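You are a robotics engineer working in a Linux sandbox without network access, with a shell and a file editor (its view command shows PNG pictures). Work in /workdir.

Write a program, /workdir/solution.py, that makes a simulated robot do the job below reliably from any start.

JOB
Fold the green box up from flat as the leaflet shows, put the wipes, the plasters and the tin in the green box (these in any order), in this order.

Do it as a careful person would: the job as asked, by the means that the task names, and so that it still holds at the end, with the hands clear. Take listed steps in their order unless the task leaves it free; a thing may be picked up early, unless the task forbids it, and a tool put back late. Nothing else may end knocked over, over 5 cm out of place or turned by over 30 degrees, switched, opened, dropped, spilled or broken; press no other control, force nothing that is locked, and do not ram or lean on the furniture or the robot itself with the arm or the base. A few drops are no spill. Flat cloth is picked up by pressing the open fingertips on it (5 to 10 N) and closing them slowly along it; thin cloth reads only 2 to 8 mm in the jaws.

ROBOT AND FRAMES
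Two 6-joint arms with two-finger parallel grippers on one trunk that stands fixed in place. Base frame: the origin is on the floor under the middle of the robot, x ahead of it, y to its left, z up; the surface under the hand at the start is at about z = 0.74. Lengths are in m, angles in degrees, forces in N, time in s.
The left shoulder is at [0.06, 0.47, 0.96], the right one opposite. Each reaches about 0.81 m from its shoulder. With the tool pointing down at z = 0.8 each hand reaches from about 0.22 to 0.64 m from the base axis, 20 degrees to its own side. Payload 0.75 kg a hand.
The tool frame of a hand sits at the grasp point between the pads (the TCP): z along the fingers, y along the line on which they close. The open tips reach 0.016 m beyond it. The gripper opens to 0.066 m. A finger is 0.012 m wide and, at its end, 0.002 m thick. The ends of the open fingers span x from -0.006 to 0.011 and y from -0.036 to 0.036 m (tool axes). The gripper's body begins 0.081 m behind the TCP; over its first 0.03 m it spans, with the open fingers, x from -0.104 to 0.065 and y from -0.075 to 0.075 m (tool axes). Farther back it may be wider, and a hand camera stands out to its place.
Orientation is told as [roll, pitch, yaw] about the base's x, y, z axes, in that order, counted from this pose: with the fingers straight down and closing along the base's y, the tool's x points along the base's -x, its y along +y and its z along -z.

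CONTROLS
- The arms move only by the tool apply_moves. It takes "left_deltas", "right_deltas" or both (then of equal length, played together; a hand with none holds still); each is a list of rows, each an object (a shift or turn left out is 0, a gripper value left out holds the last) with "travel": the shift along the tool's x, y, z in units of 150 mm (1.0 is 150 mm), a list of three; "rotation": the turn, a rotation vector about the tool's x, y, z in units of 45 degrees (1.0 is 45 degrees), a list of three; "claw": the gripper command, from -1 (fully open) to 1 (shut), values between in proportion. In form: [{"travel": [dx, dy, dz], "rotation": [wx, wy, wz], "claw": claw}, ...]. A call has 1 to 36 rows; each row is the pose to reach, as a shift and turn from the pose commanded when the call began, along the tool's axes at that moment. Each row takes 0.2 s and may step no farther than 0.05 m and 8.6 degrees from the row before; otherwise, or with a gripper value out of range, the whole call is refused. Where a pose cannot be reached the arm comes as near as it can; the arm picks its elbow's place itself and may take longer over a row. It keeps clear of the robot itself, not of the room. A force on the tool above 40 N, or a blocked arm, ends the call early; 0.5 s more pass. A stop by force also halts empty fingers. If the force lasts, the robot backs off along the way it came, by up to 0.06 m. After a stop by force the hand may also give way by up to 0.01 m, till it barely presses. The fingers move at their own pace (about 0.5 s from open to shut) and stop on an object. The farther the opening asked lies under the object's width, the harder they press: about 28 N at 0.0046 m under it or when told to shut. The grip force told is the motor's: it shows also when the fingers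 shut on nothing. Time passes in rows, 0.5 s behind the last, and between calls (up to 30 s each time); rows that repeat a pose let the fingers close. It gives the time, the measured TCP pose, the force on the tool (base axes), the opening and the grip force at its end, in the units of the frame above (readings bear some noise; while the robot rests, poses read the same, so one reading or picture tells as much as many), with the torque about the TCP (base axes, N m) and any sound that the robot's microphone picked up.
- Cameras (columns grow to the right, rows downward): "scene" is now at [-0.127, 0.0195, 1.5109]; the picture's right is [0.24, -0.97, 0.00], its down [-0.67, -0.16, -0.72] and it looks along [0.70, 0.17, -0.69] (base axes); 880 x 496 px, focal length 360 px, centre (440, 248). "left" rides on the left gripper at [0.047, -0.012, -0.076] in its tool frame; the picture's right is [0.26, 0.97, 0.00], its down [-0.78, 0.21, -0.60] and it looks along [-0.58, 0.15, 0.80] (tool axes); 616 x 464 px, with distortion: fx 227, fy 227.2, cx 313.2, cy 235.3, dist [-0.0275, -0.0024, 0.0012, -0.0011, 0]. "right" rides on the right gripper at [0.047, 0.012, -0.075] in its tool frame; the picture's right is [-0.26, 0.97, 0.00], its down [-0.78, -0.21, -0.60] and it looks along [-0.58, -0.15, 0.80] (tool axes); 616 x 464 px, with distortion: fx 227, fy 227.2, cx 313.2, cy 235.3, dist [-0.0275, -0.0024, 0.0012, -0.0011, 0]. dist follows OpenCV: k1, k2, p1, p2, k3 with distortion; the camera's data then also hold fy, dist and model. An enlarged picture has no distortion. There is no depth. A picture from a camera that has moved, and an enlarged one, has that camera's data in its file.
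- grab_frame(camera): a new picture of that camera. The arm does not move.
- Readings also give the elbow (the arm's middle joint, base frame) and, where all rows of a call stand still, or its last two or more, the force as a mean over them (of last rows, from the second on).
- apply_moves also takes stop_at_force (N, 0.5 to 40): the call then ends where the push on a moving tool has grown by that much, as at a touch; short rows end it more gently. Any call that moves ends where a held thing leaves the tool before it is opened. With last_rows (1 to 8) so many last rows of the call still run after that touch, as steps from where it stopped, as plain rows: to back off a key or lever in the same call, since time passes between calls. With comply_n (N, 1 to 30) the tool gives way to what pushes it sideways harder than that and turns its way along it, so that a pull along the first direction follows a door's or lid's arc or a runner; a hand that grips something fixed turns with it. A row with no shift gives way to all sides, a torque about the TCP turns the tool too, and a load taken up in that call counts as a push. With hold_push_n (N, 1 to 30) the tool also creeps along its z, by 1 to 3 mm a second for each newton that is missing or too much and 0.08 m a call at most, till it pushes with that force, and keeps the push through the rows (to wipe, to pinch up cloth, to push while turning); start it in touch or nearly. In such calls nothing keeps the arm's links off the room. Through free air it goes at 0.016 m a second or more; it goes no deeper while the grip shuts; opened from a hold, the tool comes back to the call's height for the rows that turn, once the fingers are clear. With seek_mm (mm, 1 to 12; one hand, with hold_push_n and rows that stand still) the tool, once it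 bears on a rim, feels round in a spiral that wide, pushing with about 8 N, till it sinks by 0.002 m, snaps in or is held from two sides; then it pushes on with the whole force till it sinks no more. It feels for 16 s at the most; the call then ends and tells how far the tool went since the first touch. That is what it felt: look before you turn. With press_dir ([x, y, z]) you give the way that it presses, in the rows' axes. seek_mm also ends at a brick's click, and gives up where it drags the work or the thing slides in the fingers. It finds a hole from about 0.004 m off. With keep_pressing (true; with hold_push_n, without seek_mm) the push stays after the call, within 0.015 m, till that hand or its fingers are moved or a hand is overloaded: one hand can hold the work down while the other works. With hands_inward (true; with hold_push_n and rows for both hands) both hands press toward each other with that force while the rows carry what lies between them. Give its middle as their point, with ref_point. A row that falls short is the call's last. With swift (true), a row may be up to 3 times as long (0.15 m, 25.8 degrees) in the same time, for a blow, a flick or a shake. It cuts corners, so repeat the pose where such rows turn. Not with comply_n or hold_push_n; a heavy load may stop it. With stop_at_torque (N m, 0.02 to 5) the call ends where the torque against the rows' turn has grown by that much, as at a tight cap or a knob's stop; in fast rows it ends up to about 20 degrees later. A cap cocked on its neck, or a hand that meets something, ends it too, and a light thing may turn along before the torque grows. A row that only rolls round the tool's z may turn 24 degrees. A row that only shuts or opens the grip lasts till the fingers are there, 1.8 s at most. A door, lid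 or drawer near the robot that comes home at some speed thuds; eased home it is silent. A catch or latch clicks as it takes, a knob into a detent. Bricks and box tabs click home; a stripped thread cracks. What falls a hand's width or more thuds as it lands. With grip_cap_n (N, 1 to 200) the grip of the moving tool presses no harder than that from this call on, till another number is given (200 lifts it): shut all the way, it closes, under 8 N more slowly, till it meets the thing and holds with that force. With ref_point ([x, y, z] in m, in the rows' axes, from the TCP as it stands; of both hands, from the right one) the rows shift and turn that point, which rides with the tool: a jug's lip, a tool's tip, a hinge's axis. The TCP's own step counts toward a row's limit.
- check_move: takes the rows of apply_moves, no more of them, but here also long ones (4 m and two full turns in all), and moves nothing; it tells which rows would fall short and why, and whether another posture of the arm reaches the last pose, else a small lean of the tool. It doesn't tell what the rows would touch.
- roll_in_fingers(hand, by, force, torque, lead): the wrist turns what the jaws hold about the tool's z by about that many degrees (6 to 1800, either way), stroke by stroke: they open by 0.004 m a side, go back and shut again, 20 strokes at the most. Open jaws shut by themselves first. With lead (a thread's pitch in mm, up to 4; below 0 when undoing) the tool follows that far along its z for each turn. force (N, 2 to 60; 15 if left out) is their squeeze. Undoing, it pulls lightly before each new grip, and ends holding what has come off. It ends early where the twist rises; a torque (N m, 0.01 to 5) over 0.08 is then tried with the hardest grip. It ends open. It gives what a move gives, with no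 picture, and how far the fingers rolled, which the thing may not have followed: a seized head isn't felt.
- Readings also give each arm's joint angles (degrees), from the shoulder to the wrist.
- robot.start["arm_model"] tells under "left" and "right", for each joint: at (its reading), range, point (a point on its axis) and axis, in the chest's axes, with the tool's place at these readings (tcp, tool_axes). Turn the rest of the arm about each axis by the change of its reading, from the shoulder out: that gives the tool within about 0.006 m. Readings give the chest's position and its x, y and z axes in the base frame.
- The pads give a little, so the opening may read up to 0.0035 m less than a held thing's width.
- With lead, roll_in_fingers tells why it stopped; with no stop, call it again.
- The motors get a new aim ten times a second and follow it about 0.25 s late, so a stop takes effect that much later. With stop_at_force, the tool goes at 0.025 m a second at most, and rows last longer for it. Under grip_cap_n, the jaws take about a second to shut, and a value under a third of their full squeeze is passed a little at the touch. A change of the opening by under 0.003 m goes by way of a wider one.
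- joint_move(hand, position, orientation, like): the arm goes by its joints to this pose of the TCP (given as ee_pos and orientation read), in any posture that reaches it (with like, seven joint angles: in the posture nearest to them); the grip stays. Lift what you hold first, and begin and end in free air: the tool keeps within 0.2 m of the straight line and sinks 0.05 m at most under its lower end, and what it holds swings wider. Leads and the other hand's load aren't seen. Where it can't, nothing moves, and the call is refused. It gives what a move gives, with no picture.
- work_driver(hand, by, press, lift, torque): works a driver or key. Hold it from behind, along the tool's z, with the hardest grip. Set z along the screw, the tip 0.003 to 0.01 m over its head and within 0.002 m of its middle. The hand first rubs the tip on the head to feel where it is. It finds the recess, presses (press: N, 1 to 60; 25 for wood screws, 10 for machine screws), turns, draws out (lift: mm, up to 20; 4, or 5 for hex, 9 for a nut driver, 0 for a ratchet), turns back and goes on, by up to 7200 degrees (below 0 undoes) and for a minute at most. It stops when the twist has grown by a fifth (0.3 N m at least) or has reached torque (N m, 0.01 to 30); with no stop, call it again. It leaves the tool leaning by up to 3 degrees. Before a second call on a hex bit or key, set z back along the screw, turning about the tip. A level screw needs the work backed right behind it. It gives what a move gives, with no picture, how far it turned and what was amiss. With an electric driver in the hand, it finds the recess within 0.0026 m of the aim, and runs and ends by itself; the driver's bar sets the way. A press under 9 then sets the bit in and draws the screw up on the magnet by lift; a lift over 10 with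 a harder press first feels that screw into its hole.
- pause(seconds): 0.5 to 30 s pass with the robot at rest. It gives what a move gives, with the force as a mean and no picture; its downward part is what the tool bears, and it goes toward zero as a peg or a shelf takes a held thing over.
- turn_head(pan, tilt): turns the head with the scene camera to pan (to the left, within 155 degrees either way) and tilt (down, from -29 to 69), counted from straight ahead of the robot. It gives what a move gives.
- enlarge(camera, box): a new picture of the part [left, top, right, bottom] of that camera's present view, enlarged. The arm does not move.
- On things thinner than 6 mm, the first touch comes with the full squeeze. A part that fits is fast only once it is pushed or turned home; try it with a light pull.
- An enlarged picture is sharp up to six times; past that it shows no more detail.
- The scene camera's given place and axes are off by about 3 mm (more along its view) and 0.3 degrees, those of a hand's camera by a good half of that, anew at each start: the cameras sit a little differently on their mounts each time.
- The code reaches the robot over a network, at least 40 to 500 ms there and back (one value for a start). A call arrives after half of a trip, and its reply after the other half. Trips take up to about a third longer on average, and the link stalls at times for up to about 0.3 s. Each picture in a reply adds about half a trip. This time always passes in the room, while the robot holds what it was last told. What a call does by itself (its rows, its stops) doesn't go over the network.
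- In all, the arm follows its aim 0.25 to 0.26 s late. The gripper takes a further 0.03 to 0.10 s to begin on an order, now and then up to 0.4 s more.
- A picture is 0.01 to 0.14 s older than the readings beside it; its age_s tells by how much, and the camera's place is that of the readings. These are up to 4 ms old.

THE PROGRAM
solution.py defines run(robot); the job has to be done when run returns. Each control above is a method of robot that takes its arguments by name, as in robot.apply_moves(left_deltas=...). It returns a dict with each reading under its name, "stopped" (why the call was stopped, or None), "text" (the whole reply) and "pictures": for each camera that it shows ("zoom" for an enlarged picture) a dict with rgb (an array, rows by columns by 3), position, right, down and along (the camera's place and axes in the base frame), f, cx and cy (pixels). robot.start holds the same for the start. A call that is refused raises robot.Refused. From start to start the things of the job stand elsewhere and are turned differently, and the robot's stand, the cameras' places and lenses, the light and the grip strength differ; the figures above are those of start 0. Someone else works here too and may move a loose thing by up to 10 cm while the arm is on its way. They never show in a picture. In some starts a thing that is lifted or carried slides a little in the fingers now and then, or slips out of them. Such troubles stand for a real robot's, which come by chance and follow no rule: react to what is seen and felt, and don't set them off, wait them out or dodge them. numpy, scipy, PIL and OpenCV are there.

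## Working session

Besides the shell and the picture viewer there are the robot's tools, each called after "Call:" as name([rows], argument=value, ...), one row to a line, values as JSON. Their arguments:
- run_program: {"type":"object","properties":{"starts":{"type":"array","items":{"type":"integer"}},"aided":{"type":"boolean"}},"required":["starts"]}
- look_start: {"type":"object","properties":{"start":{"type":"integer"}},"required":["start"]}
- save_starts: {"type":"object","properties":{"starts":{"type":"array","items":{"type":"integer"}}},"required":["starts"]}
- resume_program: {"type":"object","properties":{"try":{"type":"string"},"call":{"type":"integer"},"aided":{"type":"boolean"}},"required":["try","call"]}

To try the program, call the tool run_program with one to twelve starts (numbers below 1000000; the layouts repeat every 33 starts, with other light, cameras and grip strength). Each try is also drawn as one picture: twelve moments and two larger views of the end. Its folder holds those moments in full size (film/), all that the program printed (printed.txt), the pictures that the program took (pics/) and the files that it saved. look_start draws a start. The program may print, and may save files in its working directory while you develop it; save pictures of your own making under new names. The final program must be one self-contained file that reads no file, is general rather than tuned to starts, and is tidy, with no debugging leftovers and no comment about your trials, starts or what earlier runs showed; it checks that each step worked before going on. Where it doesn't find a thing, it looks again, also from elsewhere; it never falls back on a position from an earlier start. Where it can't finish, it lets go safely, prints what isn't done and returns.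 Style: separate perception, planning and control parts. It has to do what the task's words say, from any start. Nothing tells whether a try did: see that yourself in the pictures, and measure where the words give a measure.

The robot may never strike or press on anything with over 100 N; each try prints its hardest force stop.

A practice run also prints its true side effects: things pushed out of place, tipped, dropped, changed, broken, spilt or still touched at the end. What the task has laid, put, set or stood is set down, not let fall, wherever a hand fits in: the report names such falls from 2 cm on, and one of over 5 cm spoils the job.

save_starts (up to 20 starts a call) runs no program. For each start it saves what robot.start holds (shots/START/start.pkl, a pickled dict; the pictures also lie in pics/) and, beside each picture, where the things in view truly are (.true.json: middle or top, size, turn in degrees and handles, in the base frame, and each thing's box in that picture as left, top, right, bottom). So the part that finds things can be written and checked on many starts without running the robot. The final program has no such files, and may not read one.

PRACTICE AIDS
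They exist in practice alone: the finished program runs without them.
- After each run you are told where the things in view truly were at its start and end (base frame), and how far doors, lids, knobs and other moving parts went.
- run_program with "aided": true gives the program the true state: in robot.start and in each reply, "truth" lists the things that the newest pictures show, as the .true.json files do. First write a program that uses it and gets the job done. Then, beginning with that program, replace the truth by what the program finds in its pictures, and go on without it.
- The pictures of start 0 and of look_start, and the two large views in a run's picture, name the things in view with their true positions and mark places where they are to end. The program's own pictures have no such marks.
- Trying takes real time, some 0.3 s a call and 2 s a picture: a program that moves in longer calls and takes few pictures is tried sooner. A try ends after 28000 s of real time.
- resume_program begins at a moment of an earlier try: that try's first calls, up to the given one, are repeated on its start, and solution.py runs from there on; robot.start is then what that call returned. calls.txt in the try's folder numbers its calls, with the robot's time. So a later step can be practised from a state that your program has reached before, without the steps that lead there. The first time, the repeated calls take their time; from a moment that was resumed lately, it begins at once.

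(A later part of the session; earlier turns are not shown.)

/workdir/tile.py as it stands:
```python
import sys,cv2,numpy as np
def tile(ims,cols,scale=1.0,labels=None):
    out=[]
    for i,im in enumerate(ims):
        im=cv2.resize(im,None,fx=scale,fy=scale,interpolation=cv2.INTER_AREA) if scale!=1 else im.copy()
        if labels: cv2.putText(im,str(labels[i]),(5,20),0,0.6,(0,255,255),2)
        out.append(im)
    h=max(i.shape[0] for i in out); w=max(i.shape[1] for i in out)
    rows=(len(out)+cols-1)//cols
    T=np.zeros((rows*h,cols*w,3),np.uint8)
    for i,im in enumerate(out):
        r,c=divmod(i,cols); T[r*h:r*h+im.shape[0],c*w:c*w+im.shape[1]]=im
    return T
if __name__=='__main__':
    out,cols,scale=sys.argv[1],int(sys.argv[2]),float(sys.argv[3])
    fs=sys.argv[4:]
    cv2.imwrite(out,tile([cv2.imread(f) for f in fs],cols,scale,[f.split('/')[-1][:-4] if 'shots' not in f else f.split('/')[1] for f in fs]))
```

```bash
cd /workdir && cat kin.py ctl.py dev.py
```

```text
import numpy as np
import cv2
from scipy.spatial.transform import Rotation

X, Y, Z = np.eye(3)
R_DOWN = np.diag([-1.0, 1.0, -1.0])
SHOULDER = {"left": np.array([0.06, 0.47, 0.96]), "right": np.array([0.06, -0.47, 0.96])}
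SENSE = {"left": -1, "right": 1}
UPPER_ARM, FOREARM, HAND = np.array([0.06, 0.0, 0.3]), 0.3, 0.2
FLANGE_TO_TOOL = np.array([[0.0, 0, 1], [0, 1, 0], [-1, 0, 0]])


def unit(v):
    return np.asarray(v, float) / np.linalg.norm(v)


def turn(vec):
    """Rotation matrix of a rotation vector in degrees."""
    return cv2.Rodrigues(np.radians(np.asarray(vec, float)))[0]


def rot(axis, deg):
    return turn(unit(axis) * deg)


def rotvec(R):
    return Rotation.from_matrix(R).as_rotvec(degrees=True)


def rpy(roll, pitch, yaw):
    return rot(Z, yaw) @ rot(Y, pitch) @ rot(X, roll) @ R_DOWN


def chain(hand, q):
    """Tool pose for six joint angles, with each joint's axis and a point on it."""
    s, p = SENSE[hand], SHOULDER[hand]
    R, axes, points = np.eye(3), [], []
    links = (None, UPPER_ARM, FOREARM * X, None, None, HAND * X)
    for axis, angle, link in zip((s * Z, Y, Y, s * X, Y, s * X), q - np.array([0, 0, 90, 0, 0, 0]), links):
        axes.append(R @ axis)
        points.append(p)
        R = R @ turn(axis * angle)
        if link is not None:
            p = p + R @ link
    return p, R @ FLANGE_TO_TOOL, np.array(axes), np.array(points)


def joints_for(hand, p, R):
    """Joint angles (elbow up, wrist bent down) of a tool pose, or None if it is too far."""
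    s, upper = SENSE[hand], np.linalg.norm(UPPER_ARM)
    w = p - HAND * R[:, 2] - SHOULDER[hand]
    r, d = np.hypot(w[0], w[1]), np.linalg.norm(w)
    if not 0.05 < d < upper + FOREARM:
        return None
    yaw = np.degrees(np.arctan2(w[1], w[0]))
    rise = np.arctan2(w[2], r) + np.arccos((upper ** 2 + d * d - FOREARM ** 2) / (2 * upper * d))
    fore = np.degrees(np.arctan2(w[2] - upper * np.sin(rise), r - upper * np.cos(rise)))
    shoulder = 90 - np.degrees(np.arctan2(UPPER_ARM[0], UPPER_ARM[2]) + rise)
    W = (rot(Z, yaw) @ rot(Y, -fore)).T @ R @ FLANGE_TO_TOOL.T
    a, b, c = np.degrees([np.arctan2(W[1, 0], -W[2, 0]), np.arccos(np.clip(W[0, 0], -1, 1)), np.arctan2(W[0, 1], W[0, 2])])
    return np.array([s * yaw, shoulder, 90 - shoulder - fore, s * a, b, s * c])
import re
from vis import *
TIP = 0.016
TIP_SIDE = 0.004
FULL_OPEN = 0.066


class Interrupted(Exception):
    """A motion ended early or could not be made."""


class SagModel:
    """Learns how far the soft joints rest from their aims: an offset, a load term and friction."""

    def __init__(self, hand):
        self.hand, self.slack = hand, np.zeros(6)
        self.weights = np.r_[np.zeros(6), 0, 0.13, 0.14, 0.45, 0.3, 0, np.ones(6)]
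        self.C = np.diag(np.r_[[0.15] * 6, 0, 0.03, 0.05, 0.2, 0.2, 0, [0.25] * 6] ** 2)

    def loads(self, q):
        """Gravity torques, friction bands and the fingertips' Jacobian (mm and degrees)."""
        p, R, axes, points = chain(self.hand, q)
        masses = (((points[1] + points[2]) / 2, 0.8, 1), ((points[2] + points[3]) / 2, 0.9, 2), (p - 0.125 * R[:, 2], 1.0, 5))
        torque = sum(9.8 * m * (np.cross(c - points, -Z) * axes).sum(1) * (np.arange(6) <= last) for c, m, last in masses)
        band = np.array([0.13, 0.13 + 0.08 * abs(torque[1]), 0.4, 0.2, 0.22, 0.17])
        return torque, band, np.r_[np.cross(axes, p + TIP * R[:, 2] - points).T * RAD * 1000, axes.T]

    def aim(self, q, push):
        """The aim that brings the joints to q; push tells which way each is moving."""
        torque, band, _ = self.loads(q)
        offset, load, friction = self.weights.reshape(3, 6)
        return q - offset - load * torque + friction * band * push

    def advance(self, before, after):
        self.slack = np.clip(self.slack + (after - before) / self.loads(after)[1], -1, 1)

    def learn(self, aim, p, R):
        torque, band, J = self.loads(aim)
        p0, R0 = chain(self.hand, aim)[:2]
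        H = np.c_[J, J * torque, -J * band * self.slack]
        miss = np.r_[(p + TIP * R[:, 2] - p0 - TIP * R0[:, 2]) * 1000, rotvec(R @ R0.T)] - H @ self.weights
        if np.linalg.norm(miss[:3]) > 15:
            return miss
        self.C[:6, :6] += np.diag([0.06, 0.05, 0.05, 0.06, 0.06, 0.06]) ** 2
        K = self.C @ H.T @ np.linalg.inv(H @ self.C @ H.T + np.diag([0.7, 0.7, 0.8, 0.4, 0.4, 0.4]) ** 2)
        self.weights, self.C = self.weights + K @ miss, self.C - K @ H @ self.C
        return miss


class Arm:
    """Moves one hand through true poses; a waypoint is (position, axes, opening or None)."""

    def __init__(self, rig, hand):
        self.rig, self.hand, self.sag = rig, hand, SagModel(hand)
        self.aim = self.goal = None
        self.push, self.opening = np.zeros(6), FULL_OPEN

    def told(self, name):
        return self.rig.readings[f"{self.hand}_{name}"]

    @property
    def reading(self):
        return np.array(self.told("ee_pos")), rpy(*self.told("orientation")), np.delete(self.told("joint angles"), 2)

    @property
    def pose(self):
        return self.rig.belief.true_tool(self.hand, self.reading)[:2]

    @property
    def width(self):
        return self.told("gripper_width")

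    def joints(self, p, R):
        found = self.rig.belief.as_read(self.hand, np.array(p, float), R)
        if found is None:
            raise Interrupted("out of reach")
        return found[2]

    def take_over(self):
        """Makes the robot's commanded pose a known one."""
        position, orientation = self.told("ee_pos"), self.told("orientation")
        self.rig.call("joint_move", hand=self.hand, position=position, orientation=orientation,
                      like=self.told("joint angles"))
        self.aim, self.goal = (np.array(position), rpy(*orientation)), self.pose

    def follow(self, way, step=0.025, loaded=False, bearing=False, **options):
        """Goes along straight pieces; loaded: the hand touches something, bearing: it presses down."""
        rows, (p0, R0) = [], self.goal
        for p, R, opening in way:
            w = rotvec(R0.T @ R)
            n = int(max(1, np.ceil(np.linalg.norm(p - p0) / step), np.ceil(np.linalg.norm(w) / 6)))
            rows += [(self.joints(p0 + (p - p0) * t, R0 @ turn(w * t)), opening) for t in np.arange(1, n + 1) / n]
            p0, R0 = p, R
        self.goal = p0, R0
        self.play(rows, loaded or bearing, bearing, options)

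    def go(self, p, R, opening=None, **options):
        self.follow([(p, R, opening)], **options)

    def swing(self, p, R, opening=None):
        """Goes to a pose by turning all joints evenly."""
        q0, q1 = self.joints(*self.goal), self.joints(p, R)
        n = 1
        while True:
            qs = np.linspace(q0, q1, n + 1)
            poses = [chain(self.hand, q) for q in qs]
            if all(np.linalg.norm(a[0] - b[0]) < 0.035 and np.linalg.norm(rotvec(a[1].T @ b[1])) < 6.8 for a, b in zip(poses, poses[1:])):
                break
            n += 1 + n // 6
        self.goal = p, R
        self.play([(q, opening) for q in qs[1:]], False, False, {})

    def settle(self, within=0.001, tries=2):
        for _ in range(tries):
            (p, R), (p0, R0) = self.pose, self.goal
            if np.linalg.norm(p + TIP * R[:, 2] - p0 - TIP * R0[:, 2]) < within:
                return
            self.go(*self.goal)

    def play(self, rows, loaded, bearing, options):
        last, aims = joints_for(self.hand, *self.reading[:2]), []
        last = self.reading[2] if last is None else last
        for q, opening in rows:
            self.push, last = np.clip(self.push + (q - last) / 0.1, -1, 1), q
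            if bearing:
                rise = self.sag.loads(q)[2][2]
                self.push = np.where(np.abs(rise) > 2, -np.sign(rise), self.push)
            if opening is not None and (abs(opening - self.opening) > 0.0031 or opening in (0, FULL_OPEN)):
                self.opening = opening
            aims.append((self.sag.aim(q, self.push), self.opening))
        done = 0
        while done < len(aims):
            done += self.send(aims[done:done + 36], options, loaded)
        if not loaded:
            self.miss = self.sag.learn(aims[-1][0], *self.reading[:2])

    def send(self, aims, options, loaded):
        """Plays up to 36 aims and returns how many of them are done."""
        (p0, R0), rows, before = self.aim, [], joints_for(self.hand, *self.aim)
        for q, opening in aims:
            p, R = chain(self.hand, q)[:2]
            rows.append({"travel": list(R0.T @ (p - p0) / 0.15), "rotation": list(rotvec(R0.T @ R) / 45),
                         "claw": float(np.clip(1 - 2 * opening / FULL_OPEN, -1, 1))})
            self.sag.advance(q if before is None else before, q)
            before = q
        reply = self.rig.call("apply_moves", **{self.hand + "_deltas": rows}, **options)
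        self.aim = p, R
        if reply["stopped"]:
            self.aim = self.reading[:2]
            if loaded and "left the tool" in reply["stopped"]:
                row = re.search(r"row (\d+)", reply["stopped"])
                return max(1, int(row.group(1)) - 1) if row else len(aims)
            self.goal = self.pose
            raise Interrupted(reply["stopped"])
        short = [key for key in reply if "reach" in key]
        if short:
            self.take_over()
            raise Interrupted(f"{short[0]}: {reply[short[0]]}")
        return len(aims)

    def grip(self, opening, force=200):
        """Opens or shuts the jaws with the arm at rest."""
        self.opening = opening
        row = {"claw": float(np.clip(1 - 2 * opening / FULL_OPEN, -1, 1))}
        if self.rig.call("apply_moves", **{self.hand + "_deltas": [row]}, grip_cap_n=force)["stopped"]:
            self.aim = self.reading[:2]
        return self.width


class Rig:
    """The robot with its latest readings, its two arms and the belief about where things are."""

    def __init__(self, robot):
        self.robot, self.readings, self.belief = robot, robot.start, Estimator()
        self.arms = {hand: Arm(self, hand) for hand in SHOULDER}

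    def call(self, name, **arguments):
        reply = getattr(self.robot, name)(**arguments)
        if "left_ee_pos" in reply:
            self.readings = reply
        return reply

    def picture(self, camera):
        data = self.call("grab_frame", camera=camera)["pictures"][camera]
        if camera == "scene":
            self.overview = Picture(data, camera)
            return self.overview
        return Picture(data, camera, self.arms[camera].reading)

    def close_up(self, point, half):
        """An enlarged picture from the scene camera around a point."""
        u, v = self.overview.project(np.array(point))
        rows, columns = self.overview.light.shape
        wide = half * columns / rows
        u, v = np.clip(u, wide, columns - wide), np.clip(v, half, rows - half)
        box = [int(u - wide), int(v - half), int(u + wide), int(v + half)]
        return Picture(self.call("enlarge", camera="scene", box=box)["pictures"]["zoom"], "scene")
"""dev harness: truth, logs, resume"""
import os,pickle,traceback
from ctl import *
import ctl
from tile import tile
np.set_printoptions(precision=4,suppress=True,linewidth=200,legacy='1.25')
SHORT={'front wall':'F','back wall':'B','left front ear':'LF','right front ear':'RF','left back ear':'LB','right back ear':'RB','left outer wall':'Lo','left wall top':'Lt','left inner wall':'Li','right outer wall':'Ro','right wall top':'Rt','right inner wall':'Ri'}
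class Spy:
    def __init__(s,robot):
        s.robot=robot; s.start=robot.start; s.Refused=robot.Refused; s.T={}; s.calls=0; s.ims=[]; s.labs=[]; s.state=None; s.seen=[]; s.note(robot.start); s.extra=''; s.fresh={}
    def note(s,o):
        s.seen=[t['name'] for t in o.get('truth',[])]
        for t in o.get('truth',[]): s.T[t['name']]=t
    def dump(s):
        if s.state is None: return
        os.makedirs('st',exist_ok=True)
        pickle.dump((s.state(),s.T),open('st/%d.pkl'%s.calls,'wb'))
    def __getattr__(s,name):
        f=getattr(s.robot,name)
        def call(**kw):
            s.dump(); o=f(**kw); s.calls+=1; s.note(o)
            if 'left_ee_pos' in o:
                s.time=o['time']
                e=[(k,v) for k,v in o.items() if not k.startswith(('left','right','chest','head','stops so')) and k not in('text','time','stopped','truth','pictures')]
                if e: print('  !!',s.calls,str(e)[:200])
            return o
        return call
    def box(s):
        t=s.T['green box']; x=np.r_[t['centre'][:2],TABLE_Z+CARD/2,0,0,t['yaw'],np.zeros(12)]
        for k,v in SHORT.items():
            if 'green box '+k in s.T: x[6+HINGES.index(v)]=s.T['green box '+k]['now']
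        return Box(x)
    def truth(s):
        b=s.T.get('green box')
        if b is None: return ''
        return '| %s %s t%s '%(b['centre'],b['yaw'],b['tilt'])+' '.join('%s=%g'%(v,s.T['green box '+k]['now']) for k,v in SHORT.items() if 'green box '+k in s.seen and abs(s.T['green box '+k]['now'])>0.5)
    def keep(s,pic,lab='',box=None):
        im=draw(pic,box) if box is not None else np.ascontiguousarray(pic.rgb[...,::-1])
        if im.shape[1]>700: im=im[16:480,132:748]
        s.ims.append(im); s.labs.append('%d %s'%(s.calls,lab))
    def sheet(s,cols=4,scale=0.6):
        if s.ims:
            im=tile(s.ims,cols,scale,s.labs); cv2.imwrite('/workdir/v/a.png',im); cv2.imwrite('sheet.png',im)
def rig_state(g):
    return dict(belief=g.belief,arms={h:{k:v for k,v in a.__dict__.items() if k!='rig'} for h,a in g.arms.items()},readings={k:v for k,v in g.readings.items() if k!='pictures'})
def make(robot,run=None,call=None,old=False):
    spy=Spy(robot); g=Rig(spy)
    if run:
        d=pickle.load(open('/workdir/runs/%s/'%run+(old if isinstance(old,str) else 'st/%d.pkl'%call),'rb')); spy.calls=call
        if old: g.belief=d['est']; spy.T=d['T']; g.readings=d['o']; g.arms['left'].opening=d['o']['left_gripper_width']
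        else:
            d,spy.T=d; g.belief=d['belief']; g.readings=d['readings']
            for h,a in d['arms'].items(): g.arms[h].__dict__.update(a); g.arms[h].goal=g.arms[h].pose
        g.picture('scene')
    spy.state=lambda:rig_state(g)
    if old or not run: g.arms['left'].take_over()
    return spy,g
def snap(g,lab,hand='left',half=60):
    s=g.robot; s.keep(g.close_up(s.box().p+[0,0,.03],half),lab)
    if hand: s.keep(g.picture(hand),lab)
def lerp(a,b,n): return [tuple(np.array(a,float)+(np.array(b)-np.array(a))*(i+1)/n) for i in range(n)]
def frame(z,y):
    z=unit(z); y=unit(y-z*(y@z)); return np.c_[np.cross(y,z),y,z]
def report(g,m,lab=''):
    s=g.robot; b=s.box(); arm=g.arms['left']; sx=-1 if m=='L' else 1; u=b.R[:,0]*sx; O=b.point('base',[sx*0.0983,0,0]); p,R=arm.pose; w=arm.width
    y=R[:,1]*np.sign(R[:,1]@u); out=''
    for nm,k in (('A',-1),('B',1)):
        q=p+R[:,2]*TIP+R[:,0]*0.004+k*y*w/2; pi,Ri=b.frames[m+'i']; l=Ri.T@(q-pi)
        out+=' %s(%.0f,%.0f r%.0f h%.1f)'%(nm,(q-O)@u*1000,(q-O)[2]*1000,l[0]*sx*1000-163.2,-l[2]*1000)
    e=(p-arm.goal[0])*1000; t=s.T['green box']
    print(s.calls,lab,out,'e %.1f %.1f'%(e@u,e[2]),'w%.1f g%.0f'%(w*1000,arm.told('grip_force')),'Fz',arm.told('wrist_force')[2],'oti',*[b.angle[m+k] for k in 'oti'],'ear',b.angle[m+'F'],'FB',b.angle['F'],b.angle['B'],t['centre'][:2],t['yaw'],'T%d'%t['tilt'])
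```

```bash
cd /workdir && cat ex4.py ex5.py ex6.py solution.py
```

```text
from dev import *
from ex3 import best_flip
def polar(r,a): return r*np.array([np.cos(a*RAD),np.sin(a*RAD)])
class Section:
    def __init__(s,b,name,along=0):
        k={'F':-Y,'B':Y,'L':-X,'R':X}[name]; s.u=b.R@k; s.axis=np.cross(s.u,Z)
        s.O=b.point('base',k*(0.0615 if name in 'FB' else 0.0983))+s.axis*along/1000; s.Rv=frame(-Z,s.u)
    def hold(s,side,x,z,roll,w):
        Q=rot(s.axis,roll); R=Q@s.Rv
        return s.O+s.u*x/1000+Z*z/1000-side*Q@s.u*w/2000-R[:,2]*TIP-R[:,0]*TIP_SIDE,R,w/1000
    def choose(s,*rolls):
        if best_flip([s.hold(0,0,30,a,0)[:2] for a in rolls]): s.Rv=s.Rv@rot(Z,180)
        return s
    def seg(s,side,*keys,jaws=True):
        way=[]
        for a,c in zip(keys,keys[1:]):
            k=int(max(1,abs(c[3]-a[3])//4,np.ceil(abs(c[2]-a[2])/5),np.ceil(np.hypot(c[0]-a[0],c[1]-a[1])/5)))
            way+=[s.hold(side,*v) for v in lerp(a,c,k)]
        return way if jaws else [(p,R,None) for p,R,_ in way]
def lg(g,*ns):
    b=g.robot.box(); a=g.arms['left']
    return '/'.join('%g'%b.angle[n] for n in ns)+'|%.1f/%.0f/%.0f'%(a.width*1000,a.told('grip_force'),a.told('wrist_force')[2])
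def approach(arm,p,R,w,back=0.06):
    arm.swing(p-R[:,2]*back,R,w); arm.go(p,R); arm.settle()
def up(arm,dz=0.08,w=None):
    p,R=arm.goal; arm.go(p+Z*dz,R,w)
def look(g): g.close_up(g.robot.box().p,60); return g.robot.box()
def pinch(g,n,top,first,D=3,d=8,cap=20,r0=-2.5):
    arm=g.arms['left']; S=Section(g.robot.box(),n).choose(0,top)
    if first: approach(arm,*S.hold(-1,-D,6,r0,66))
    else: arm.go(*S.hold(-1,-D,6,r0,66)); arm.settle()
    arm.go(*S.hold(-1,-D,1.4-d,r0,66),bearing=True)
    arm.follow([(*S.hold(-1,-D,1.4-d,r0,60)[:2],0.045)],bearing=True,grip_cap_n=cap); L=[lg(g,n)]; w=max(arm.width*1000,56)
    arm.follow([(*S.hold(-1,-D,1.4-d,x,w)[:2],None) for x in np.linspace(r0,top,15)[1:]],bearing=True); L.append(lg(g,n))
    arm.follow([(*S.hold(-1,-D,5,top,w)[:2],None),S.hold(-1,-D,8,top,66),S.hold(-1,-D,8,top,66)],loaded=True)
    print(g.robot.calls,'pinch',' '.join(L),'->',lg(g,n))
def close_up(g,n,D=8,d=3,top=30):
    arm=g.arms['left']; S=Section(g.robot.box(),n).choose(0,top); z=1.4-d
    arm.follow([S.hold(-1,-D,6,0,66),S.hold(-1,-D,z,1,66)],bearing=True)
    arm.follow(S.seg(-1,(-D,z,1,66),(-D,z,5,30),(-D,z,top,8)),bearing=True,grip_cap_n=20); L=lg(g,n)
    arm.follow([S.hold(-1,-D,4,top,8)]+S.seg(-1,(-D,4,top,8),(-D,7,0,48)),loaded=True)
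    print(g.robot.calls,'close',L,'->',g.robot.truth())
def overbend(g,n,top=170,lean=44,r=45):
    arm=g.arms['left']; b=g.robot.box(); a0=b.angle[n]; S=Section(b,n).choose(a0-90,0,lean); o='F' if n=='B' else 'B'
    approach(arm,*S.hold(0,*polar(r,a0),a0-90,30),back=0.05); arm.grip(0,8); L=[lg(g,n)]
    face=lambda a:polar(r,a)+polar(1.4,a-90)
    way=[S.hold(0,*polar(r,a),a-90,0) for a in np.linspace(a0,90+lean,16)[1:]]
    arm.follow(way+S.seg(1,(*face(90+lean),lean,2.8),(*face(156),lean-3,7.5),jaws=False),loaded=True); L.append(lg(g,n,o))
    first=S.hold(1,*face(157),lean-5,14)
    arm.follow([(*first[:2],None),S.hold(1,*face(158),lean-8,18)]+S.seg(1,(*face(158),lean-8,18),(*face(163),20,18),(*face(top),10,18)),loaded=True); L.append(lg(g,n,o))
    arm.follow(S.seg(1,*[(*face(a),10,18) for a in np.linspace(top,85,7)]),loaded=True); L.append(lg(g,n,o))
    up(arm,0.05)
    print(g.robot.calls,'over',' '.join(L),'->',g.robot.truth())
def grasp_pose(b,n,local,down,flip=None,**angles):
    b=b.with_angles(**angles); p,R=b.frames[n]; Q=frame(R@np.array(down,float),R[:,2])
    if flip: Q=Q@rot(Z,180)
    return b.point(n,local)-Q[:,0]*0.004,Q
def ear(g,n,top=155,r=0.039,depth=0.002):
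    arm=g.arms['left']; b=g.robot.box(); sy=-1 if n[1]=='F' else 1; sx=-1 if n[0]=='L' else 1; a0=b.angle[n]
    P=lambda a,f=0:grasp_pose(b,n,[sx*(0.095+r),sy*(0.114-depth),0],[0,-sy,0],f,**{n:a})
    f=best_flip([P(a) for a in np.linspace(a0,top,5)])
    approach(arm,*P(a0,f),0.024,back=0.05); arm.grip(0); L=[lg(g,n,n[1])]
    arm.follow([(*P(x,f),None) for x in np.linspace(a0,top,28)[1:]],loaded=True); L.append(lg(g,n,n[1])+' y%g'%g.robot.box().yaw)
    rest=0.58*top-6.5
    arm.follow([(*P(x,f),None) for x in np.linspace(top,rest,14)[1:]],loaded=True); L.append(lg(g,n,n[1]))
    arm.grip(0.024); up(arm,0.05)
    print(g.robot.calls,'ear',' '.join(L),'->',g.robot.truth())
def wall_grasp(b,n,x,r,pitch,f):
    sy=-1 if n=='F' else 1
    R=grasp_pose(b,n,[0,0,0],[np.sin(np.radians(pitch)),-sy*np.cos(np.radians(pitch)),0],f)[1]
    return b.point(n,[x,sy*(0.0615+r),0])-R[:,2]*TIP-R[:,0]*0.004,R
def slide(g,n,x,y,yaw):
    arm=g.arms['left']; b=g.robot.box()
    def P(t,f=0):
        v=b.x.copy(); v[[0,1,5]]+=t*(np.array([x,y,yaw])-v[[0,1,5]]); return wall_grasp(Box(v),n,0,0.03,0,f)
    f=best_flip([P(t) for t in (0,.5,1)])
    approach(arm,*P(0,f),0.03,back=0.05); arm.grip(0)
    arm.follow([(*P(t,f),None) for t in np.linspace(0,1,16)[1:]],loaded=True)
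    arm.grip(0.03); up(arm,0.06); print(g.robot.calls,'slide',g.robot.truth())
def drag(g,x,y,yaw,d=0.003):
    arm=g.arms['left']; b=g.robot.box(); R=frame(-Z,b.R[:,1]); top=b.p+Z*(CARD/2+TIP)
    R=R@rot(Z,180*best_flip([(top,R),(top,rot(Z,yaw-b.yaw)@R)]))
    approach(arm,top+Z*0.005,R,0.066); arm.go(top-Z*d,R,bearing=True); p=np.r_[x,y,top[2]]
    arm.follow([(top+(p-top)*t-Z*d,rot(Z,(yaw-b.yaw)*t)@R,None) for t in np.linspace(0,1,20)[1:]],bearing=True); print(lg(g,'F')); up(arm,0.03); print(g.robot.calls,'drag',g.robot.truth())
def tip_fold(g,m,n,top=100,pitch=40,x=0.02,lift=0.002):
    arm=g.arms['left']; b=g.robot.box(); sx=-1 if m=='L' else 1; O=b.point('base',[sx*0.0983,0,0]); axis=b.R[:,1]*sx
    def P(a,f=0):
        p,R=wall_grasp(b,n,sx*x,0.022,sx*pitch,f); Q=rot(axis,a)
        return O+Q@(p-O)+Z*lift*min(1,a/20),Q@R
    f=best_flip([P(a) for a in np.linspace(0,top,6)])
    approach(arm,*P(0,f),0.03,back=0.07); arm.grip(0)
    arm.follow([(*P(x,f),None) for x in np.linspace(0,top,22)[1:]],loaded=True); L=lg(g,m+'o','F','B')
    arm.follow([(*P(x,f),None) for x in np.linspace(top,0,20)[1:]],loaded=True)
    arm.grip(0.03); p,R=arm.goal; arm.go(p-R[:,2]*0.08,R); print(g.robot.calls,'tipfold',L,g.robot.truth())
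def long_wall(g,n):
    for k in range(4):
        if look(g).angle[n]>29: break
        if g.robot.box().angle[n]<10: pinch(g,n,42,k==0)
        else: pinch(g,n,45,k==0,D=5,d=5,cap=12)
    close_up(g,n); up(g.arms['left'],0.08); look(g); overbend(g,n)
from ex4 import *
def late(way):
    ws=[None]+[w for _,_,w in way]
    return [(p,R,w) for (p,R,_),w in zip(way+way[-1:],ws)]
def rep(g,S,n,lab):
    s=g.robot; b=s.box(); arm=g.arms['left']; S1=Section(b,n); p,R=arm.pose; w=arm.width; y=R[:,1]*np.sign(R[:,1]@S1.u); out=''
    for nm,k in (('A',-1),('B',1)):
        q=p+R[:,2]*TIP+R[:,0]*0.004+k*y*w/2-S1.O; out+=' %s(%.0f,%.1f)'%(nm,q@S1.u*1000,q[2]*1000)
    e=(p-arm.goal[0])*1000
    print(s.calls,lab,out,'e %.1f %.1f'%(e@S1.u,e[2]),'slid %.0f'%((S1.O-S.O)@S.u*1000),lg(g,n,'F' if n=='B' else 'B'),'tilt',s.T['green box']['tilt'])
def overbend(g,n,top=182,lean=48,r=45):
    arm=g.arms['left']; b=g.robot.box(); a0=b.angle[n]; S=Section(b,n).choose(a0-90,0,lean)
    approach(arm,*S.hold(0,*polar(r,a0),a0-90,30),back=0.05); arm.grip(0,8); rep(g,S,n,'grasp')
    face=lambda a:polar(r,a)+polar(1.4,a-90)
    def run(lab,way,**kw): arm.follow(way,loaded=True,**kw); rep(g,S,n,lab)
    run('arc',[S.hold(0,*polar(r,a),a-90,0) for a in np.linspace(a0,90+lean,16)[1:]])
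    run('cock',S.seg(1,(*face(90+lean),lean,2.8),(*face(152),lean-2,6),jaws=False))
    arm.opening=0.004
    run('open',late(S.seg(1,(*face(152),lean-2,6),(*face(155),40,22))))
    run('land',late(S.seg(1,(*face(155),40,22),(*face(158),25,42))))
    run('flat',S.seg(1,(*face(158),25,42),(*face(top),0,42)),bearing=True)
    run('back',S.seg(1,*[(*face(a),0,42) for a in np.linspace(top,85,7)]))
    up(arm,0.05); print(g.robot.truth())
def erect(g,n,top=91):
    arm=g.arms['left']; b=g.robot.box(); a0=b.angle[n]; S=Section(b,n).choose(0,1)
    approach(arm,*S.hold(0,*polar(45,a0),a0-90,30),back=0.05); arm.grip(0,8)
    arm.follow([S.hold(0,*polar(45,a),a-90,0) for a in np.linspace(a0,top,5)[1:]],loaded=True); L=lg(g,n)
    arm.follow([S.hold(0,*polar(45,a),a-90,0) for a in np.linspace(top,84,3)[1:]],loaded=True)
    arm.grip(0.03); up(arm,0.06); print(g.robot.calls,'erect',L,g.robot.truth())
def tuck5(g,m,lean=42,r=29,cap=8):
    arm=g.arms['left']; b=g.robot.box(); a0=sum(b.angle[m+k] for k in 'oti'); S=Section(b,m).choose(a0-90,0,lean)
    def tip(psi):
        o=min(90,b.angle[m+'o']+(psi-a0)*0.55); t=min(48,(psi-o)*0.55)
        return polar(58,o)+polar(6.9,o+t)+polar(r,psi)
    def run(lab,way,**kw): arm.follow(way,loaded=True,**kw); report(g,m,lab)
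    approach(arm,*S.hold(0,*tip(a0),a0-90,30)); arm.grip(0,cap); report(g,m,'grasp')
    run('up',[S.hold(0,*tip(a),min(a-90,lean),0) for a in np.linspace(a0,150,20)[1:]])
    x,z=tip(150); arm.opening=0.004
    run('cock',S.seg(1,(x+1,z+1,lean,7.5),(-35,69,lean,24)))
    run('closed',S.seg(1,(-35,69,lean,24),(-35,69,15,40),(-35,69,-27,40),(-35,69,-27,3)))
    run('open',S.seg(-1,(-38,69,-27,3),(-38,69,0,3),(-38,69,0,60)))
    finish(g,m,S)
def finish(g,m,S):
    arm=g.arms['left']
    def run(lab,way,**kw): arm.follow(way,loaded=True,**kw); report(g,m,lab)
    run('over',S.seg(-1,(-38,69,0,60),(-38,69,-26,60),(-38,68,-28,46)))
    keys=[(-38,68,-28,46)]
    for psi,roll in ((180,-26),(200,-20),(220,-14),(240,-8),(255,-3)):
        x,z=np.array([-8,62])+polar(32,psi); keys.append((x,z,roll,(2.5-x)/np.cos(roll*RAD)))
    for k in range(5): run('down',S.seg(-1,*keys[k:k+2]),grip_cap_n=30)
    run('mid',[S.hold(0,-3.5,22,0,12)]); arm.grip(0,30); report(g,m,'shut')
    for k in range(4):
        arm.grip(0.02); report(g,m,'o'); arm.grip(0); report(g,m,'shut')
    run('free',[S.hold(0,-3.5,22,0,30)])
from ex5 import *
def flip_for(hand,poses):
    c=[]
    for f in (0,1):
        qs=[joints_for(hand,p,R@rot(Z,180*f)) for p,R in poses]
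        c.append(999 if any(q is None for q in qs) else max(abs(q[5]) for q in qs))
    return int(np.argmin(c))
def hold_pose(b,m,x,z,lean,w):
    sx=-1 if m=='L' else 1; u=b.R[:,0]*sx; O=b.point('base',[sx*0.0983,0,0])
    R=rot(np.cross(u,Z),-lean)@frame(-Z,b.R[:,1])
    if R[:,0]@u<0: R=R@rot(Z,180)
    return O+u*x/1000+Z*z/1000-R[:,2]*TIP-R[:,0]*TIP_SIDE,R,w/1000
def sync(g,spread=1.0):
    b=g.robot.box(); g.belief.reset(np.arange(18),b.x,np.r_[4e-4,4e-4,3e-4,.1,.1,.3,[.2]*12]*spread); return b
def calib_right(g,m):
    arm=g.arms['right']; b=look(g); arm.take_over()
    for k,(x,z,lean,spin) in enumerate(((40,150,20,0),(30,120,30,50),(30,120,22,-50),(20,100,20,0))):
        p,R,w=hold_pose(b,m,x,z,lean,66); arm.swing(p,R@rot(Z,spin),w)
        pic=g.picture('right'); sync(g); n=g.belief.fit([pic],reaches=(40,40,25,12,8,4,3,3) if k==0 else (15,8,4,3,3))
        print('calib',n,g.belief.x[ARM['right']],joints_for('right',p,R@rot(Z,spin))); g.robot.keep(pic,'cal',g.belief.box); arm.goal=arm.pose
def hold_report(g,m,lab):
    b=g.robot.box(); arm=g.arms['right']; p,R=arm.pose; sx=-1 if m=='L' else 1
    q=b.R.T@(p+R[:,2]*TIP+R[:,0]*TIP_SIDE-b.point('base',[sx*0.0983,0,0]))*1000
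    print(g.robot.calls,lab,'tip %.1f %.1f %.1f'%(q[0]*sx,q[1],q[2]),'w%.1f g%.0f'%(arm.width*1000,arm.told('grip_force')),arm.told('wrist_force'),'FB',b.angle['F'],b.angle['B'],'ears',b.angle[m+'F'],b.angle[m+'B'],'tilt',g.robot.T['green box']['tilt'])
def hold_ears(g,m,lean=15):
    arm=g.arms['right']; b=look(g); sx=-1 if m=='L' else 1; O=b.point('base',[sx*0.0983,0,0])
    P=np.array([b.R.T@(b.point(m+n,[sx*0.139,sy*0.109,0])-O)*1000 for n,sy in (('F',-1),('B',1))]); print(P)
    x=sx*P[:,0].mean(); z=P[:,2].mean()
    arm.swing(*hold_pose(b,m,x,z+30,lean,66)); arm.go(*hold_pose(b,m,x,z+9,lean,60)); arm.settle(); hold_report(g,m,'above')
    for dz,w in ((2,60),(-2,56),(-5,50),(-8,44),(-11,38),(-14,33)):
        arm.go(*hold_pose(b,m,x,z+dz,lean,w),bearing=True); hold_report(g,m,(dz,w))
def end_roll(g,m,first=0,last=9):
    arm=g.arms['left']; b=look(g); S=Section(b,m).choose(-28,0,42); S.O[2]=TABLE_Z+CARD/2
    def run(lab,way,**kw): arm.follow(way,**{'loaded':True,**kw}); report(g,m,lab)
    def nip(top,D,d,cap,r0=-2.5):
        x=64.9-D
        arm.go(*S.hold(-1,x,8,r0,66)); arm.settle()
        run('press',[S.hold(-1,x,1.4-d,r0,66)],bearing=True,step=0.004)
        run('nip',[(*S.hold(-1,x,1.4-d,r0,60)[:2],0.045)],bearing=True,grip_cap_n=cap); w=max(arm.width*1000,56)
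        run('roll',[(*S.hold(-1,x,1.4-d,a,w)[:2],None) for a in np.linspace(r0,top,15)[1:]],bearing=True)
        run('off',[(*S.hold(-1,x,5,top,w)[:2],None),S.hold(-1,x,8,top,66),S.hold(-1,x,8,top,66)])
    if first<=0<last:
        arm.swing(*S.hold(-1,62,70,0,66)); nip(42,3,6,20)
    if first<=1<last: nip(45,4,5,12)
    if first<=2<last:
        x=60; z=-2.6
        arm.go(*S.hold(-1,x,8,0,66)); arm.settle(); run('down',[S.hold(-1,x,z,1,66)],bearing=True,step=0.004)
        run('close',late(S.seg(-1,(x,z,1,66),(x,z,5,30),(x,z,10,8))),bearing=True,grip_cap_n=20)
        run('ease',[S.hold(0,64,5,8,8)]); arm.grip(0,12); report(g,m,'grasp')
    if first<=3<last:
        P=lambda o:S.hold(0,*(polar(64-2*o/90,o)+[-7*min(1,o/45),4]),8,0)
        for o0,o1 in((0,20),(20,45),(45,70),(70,93),(93,55)): run('o%d'%o1,[P(o) for o in np.linspace(o0,o1,8)[1:]])
        arm.grip(0.03); p,R=arm.goal; arm.go(p-R[:,2]*0.08,R); report(g,m,'left'); snap(g,'swept'); assert g.robot.box().angle[m+'o']>30
    if first<=4<last:
        b=look(g); q=(b.point(m+'i',[(-1 if m=='L' else 1)*(0.1632+0.038),0,0])-S.O)*1000; x,z=q@S.u,q[2]; print('flap',x,z)
        arm.go(*S.hold(-1,x+28,z+45,-10,66)); arm.go(*S.hold(-1,x+28,z,-10,66))
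        run('p1',S.seg(-1,(x+28,z,-10,66),(-6,86,-10,66)))
        run('p2',S.seg(-1,(-6,86,-10,66),(-32,76,-18,66),(-38,69,-26,66)))
    if first<=5<last:
        run('over',late(S.seg(-1,(-38,69,-26,66),(-38,68,-28,46))))
        keys=[(-38,68,-28,46)]
        for psi,roll in ((180,-26),(200,-20),(220,-14),(240,-8),(255,-3)):
            x,z=np.array([-7,60])+polar(32,psi); keys.append((x,z,roll,(2.5-x)/np.cos(roll*RAD)))
        for k in range(5): run('down',S.seg(-1,*keys[k:k+2]),grip_cap_n=30)
        run('mid',[S.hold(0,-3.5,24,0,12)]); arm.grip(0,30); report(g,m,'shut')
        arm.grip(0.03); report(g,m,'open')
import os,sys
sys.path.insert(0,"/workdir")
from ex6 import *
def run(robot):
    spy,g=make(robot,'042_start9',313); arm=g.arms['left']
    try:
        b=look(g); r=g.arms['right']; r.go(*hold_pose(b,'R',-12,41,18,35),bearing=True,step=0.005); hold_report(g,'R','in')
        end_roll(g,'L'); snap(g,'end')
    except (Interrupted,AssertionError) as e: print('INT',str(e)[:100]); report(g,'L'); snap(g,'int')
    finally: spy.dump(); spy.sheet(2,1)
```

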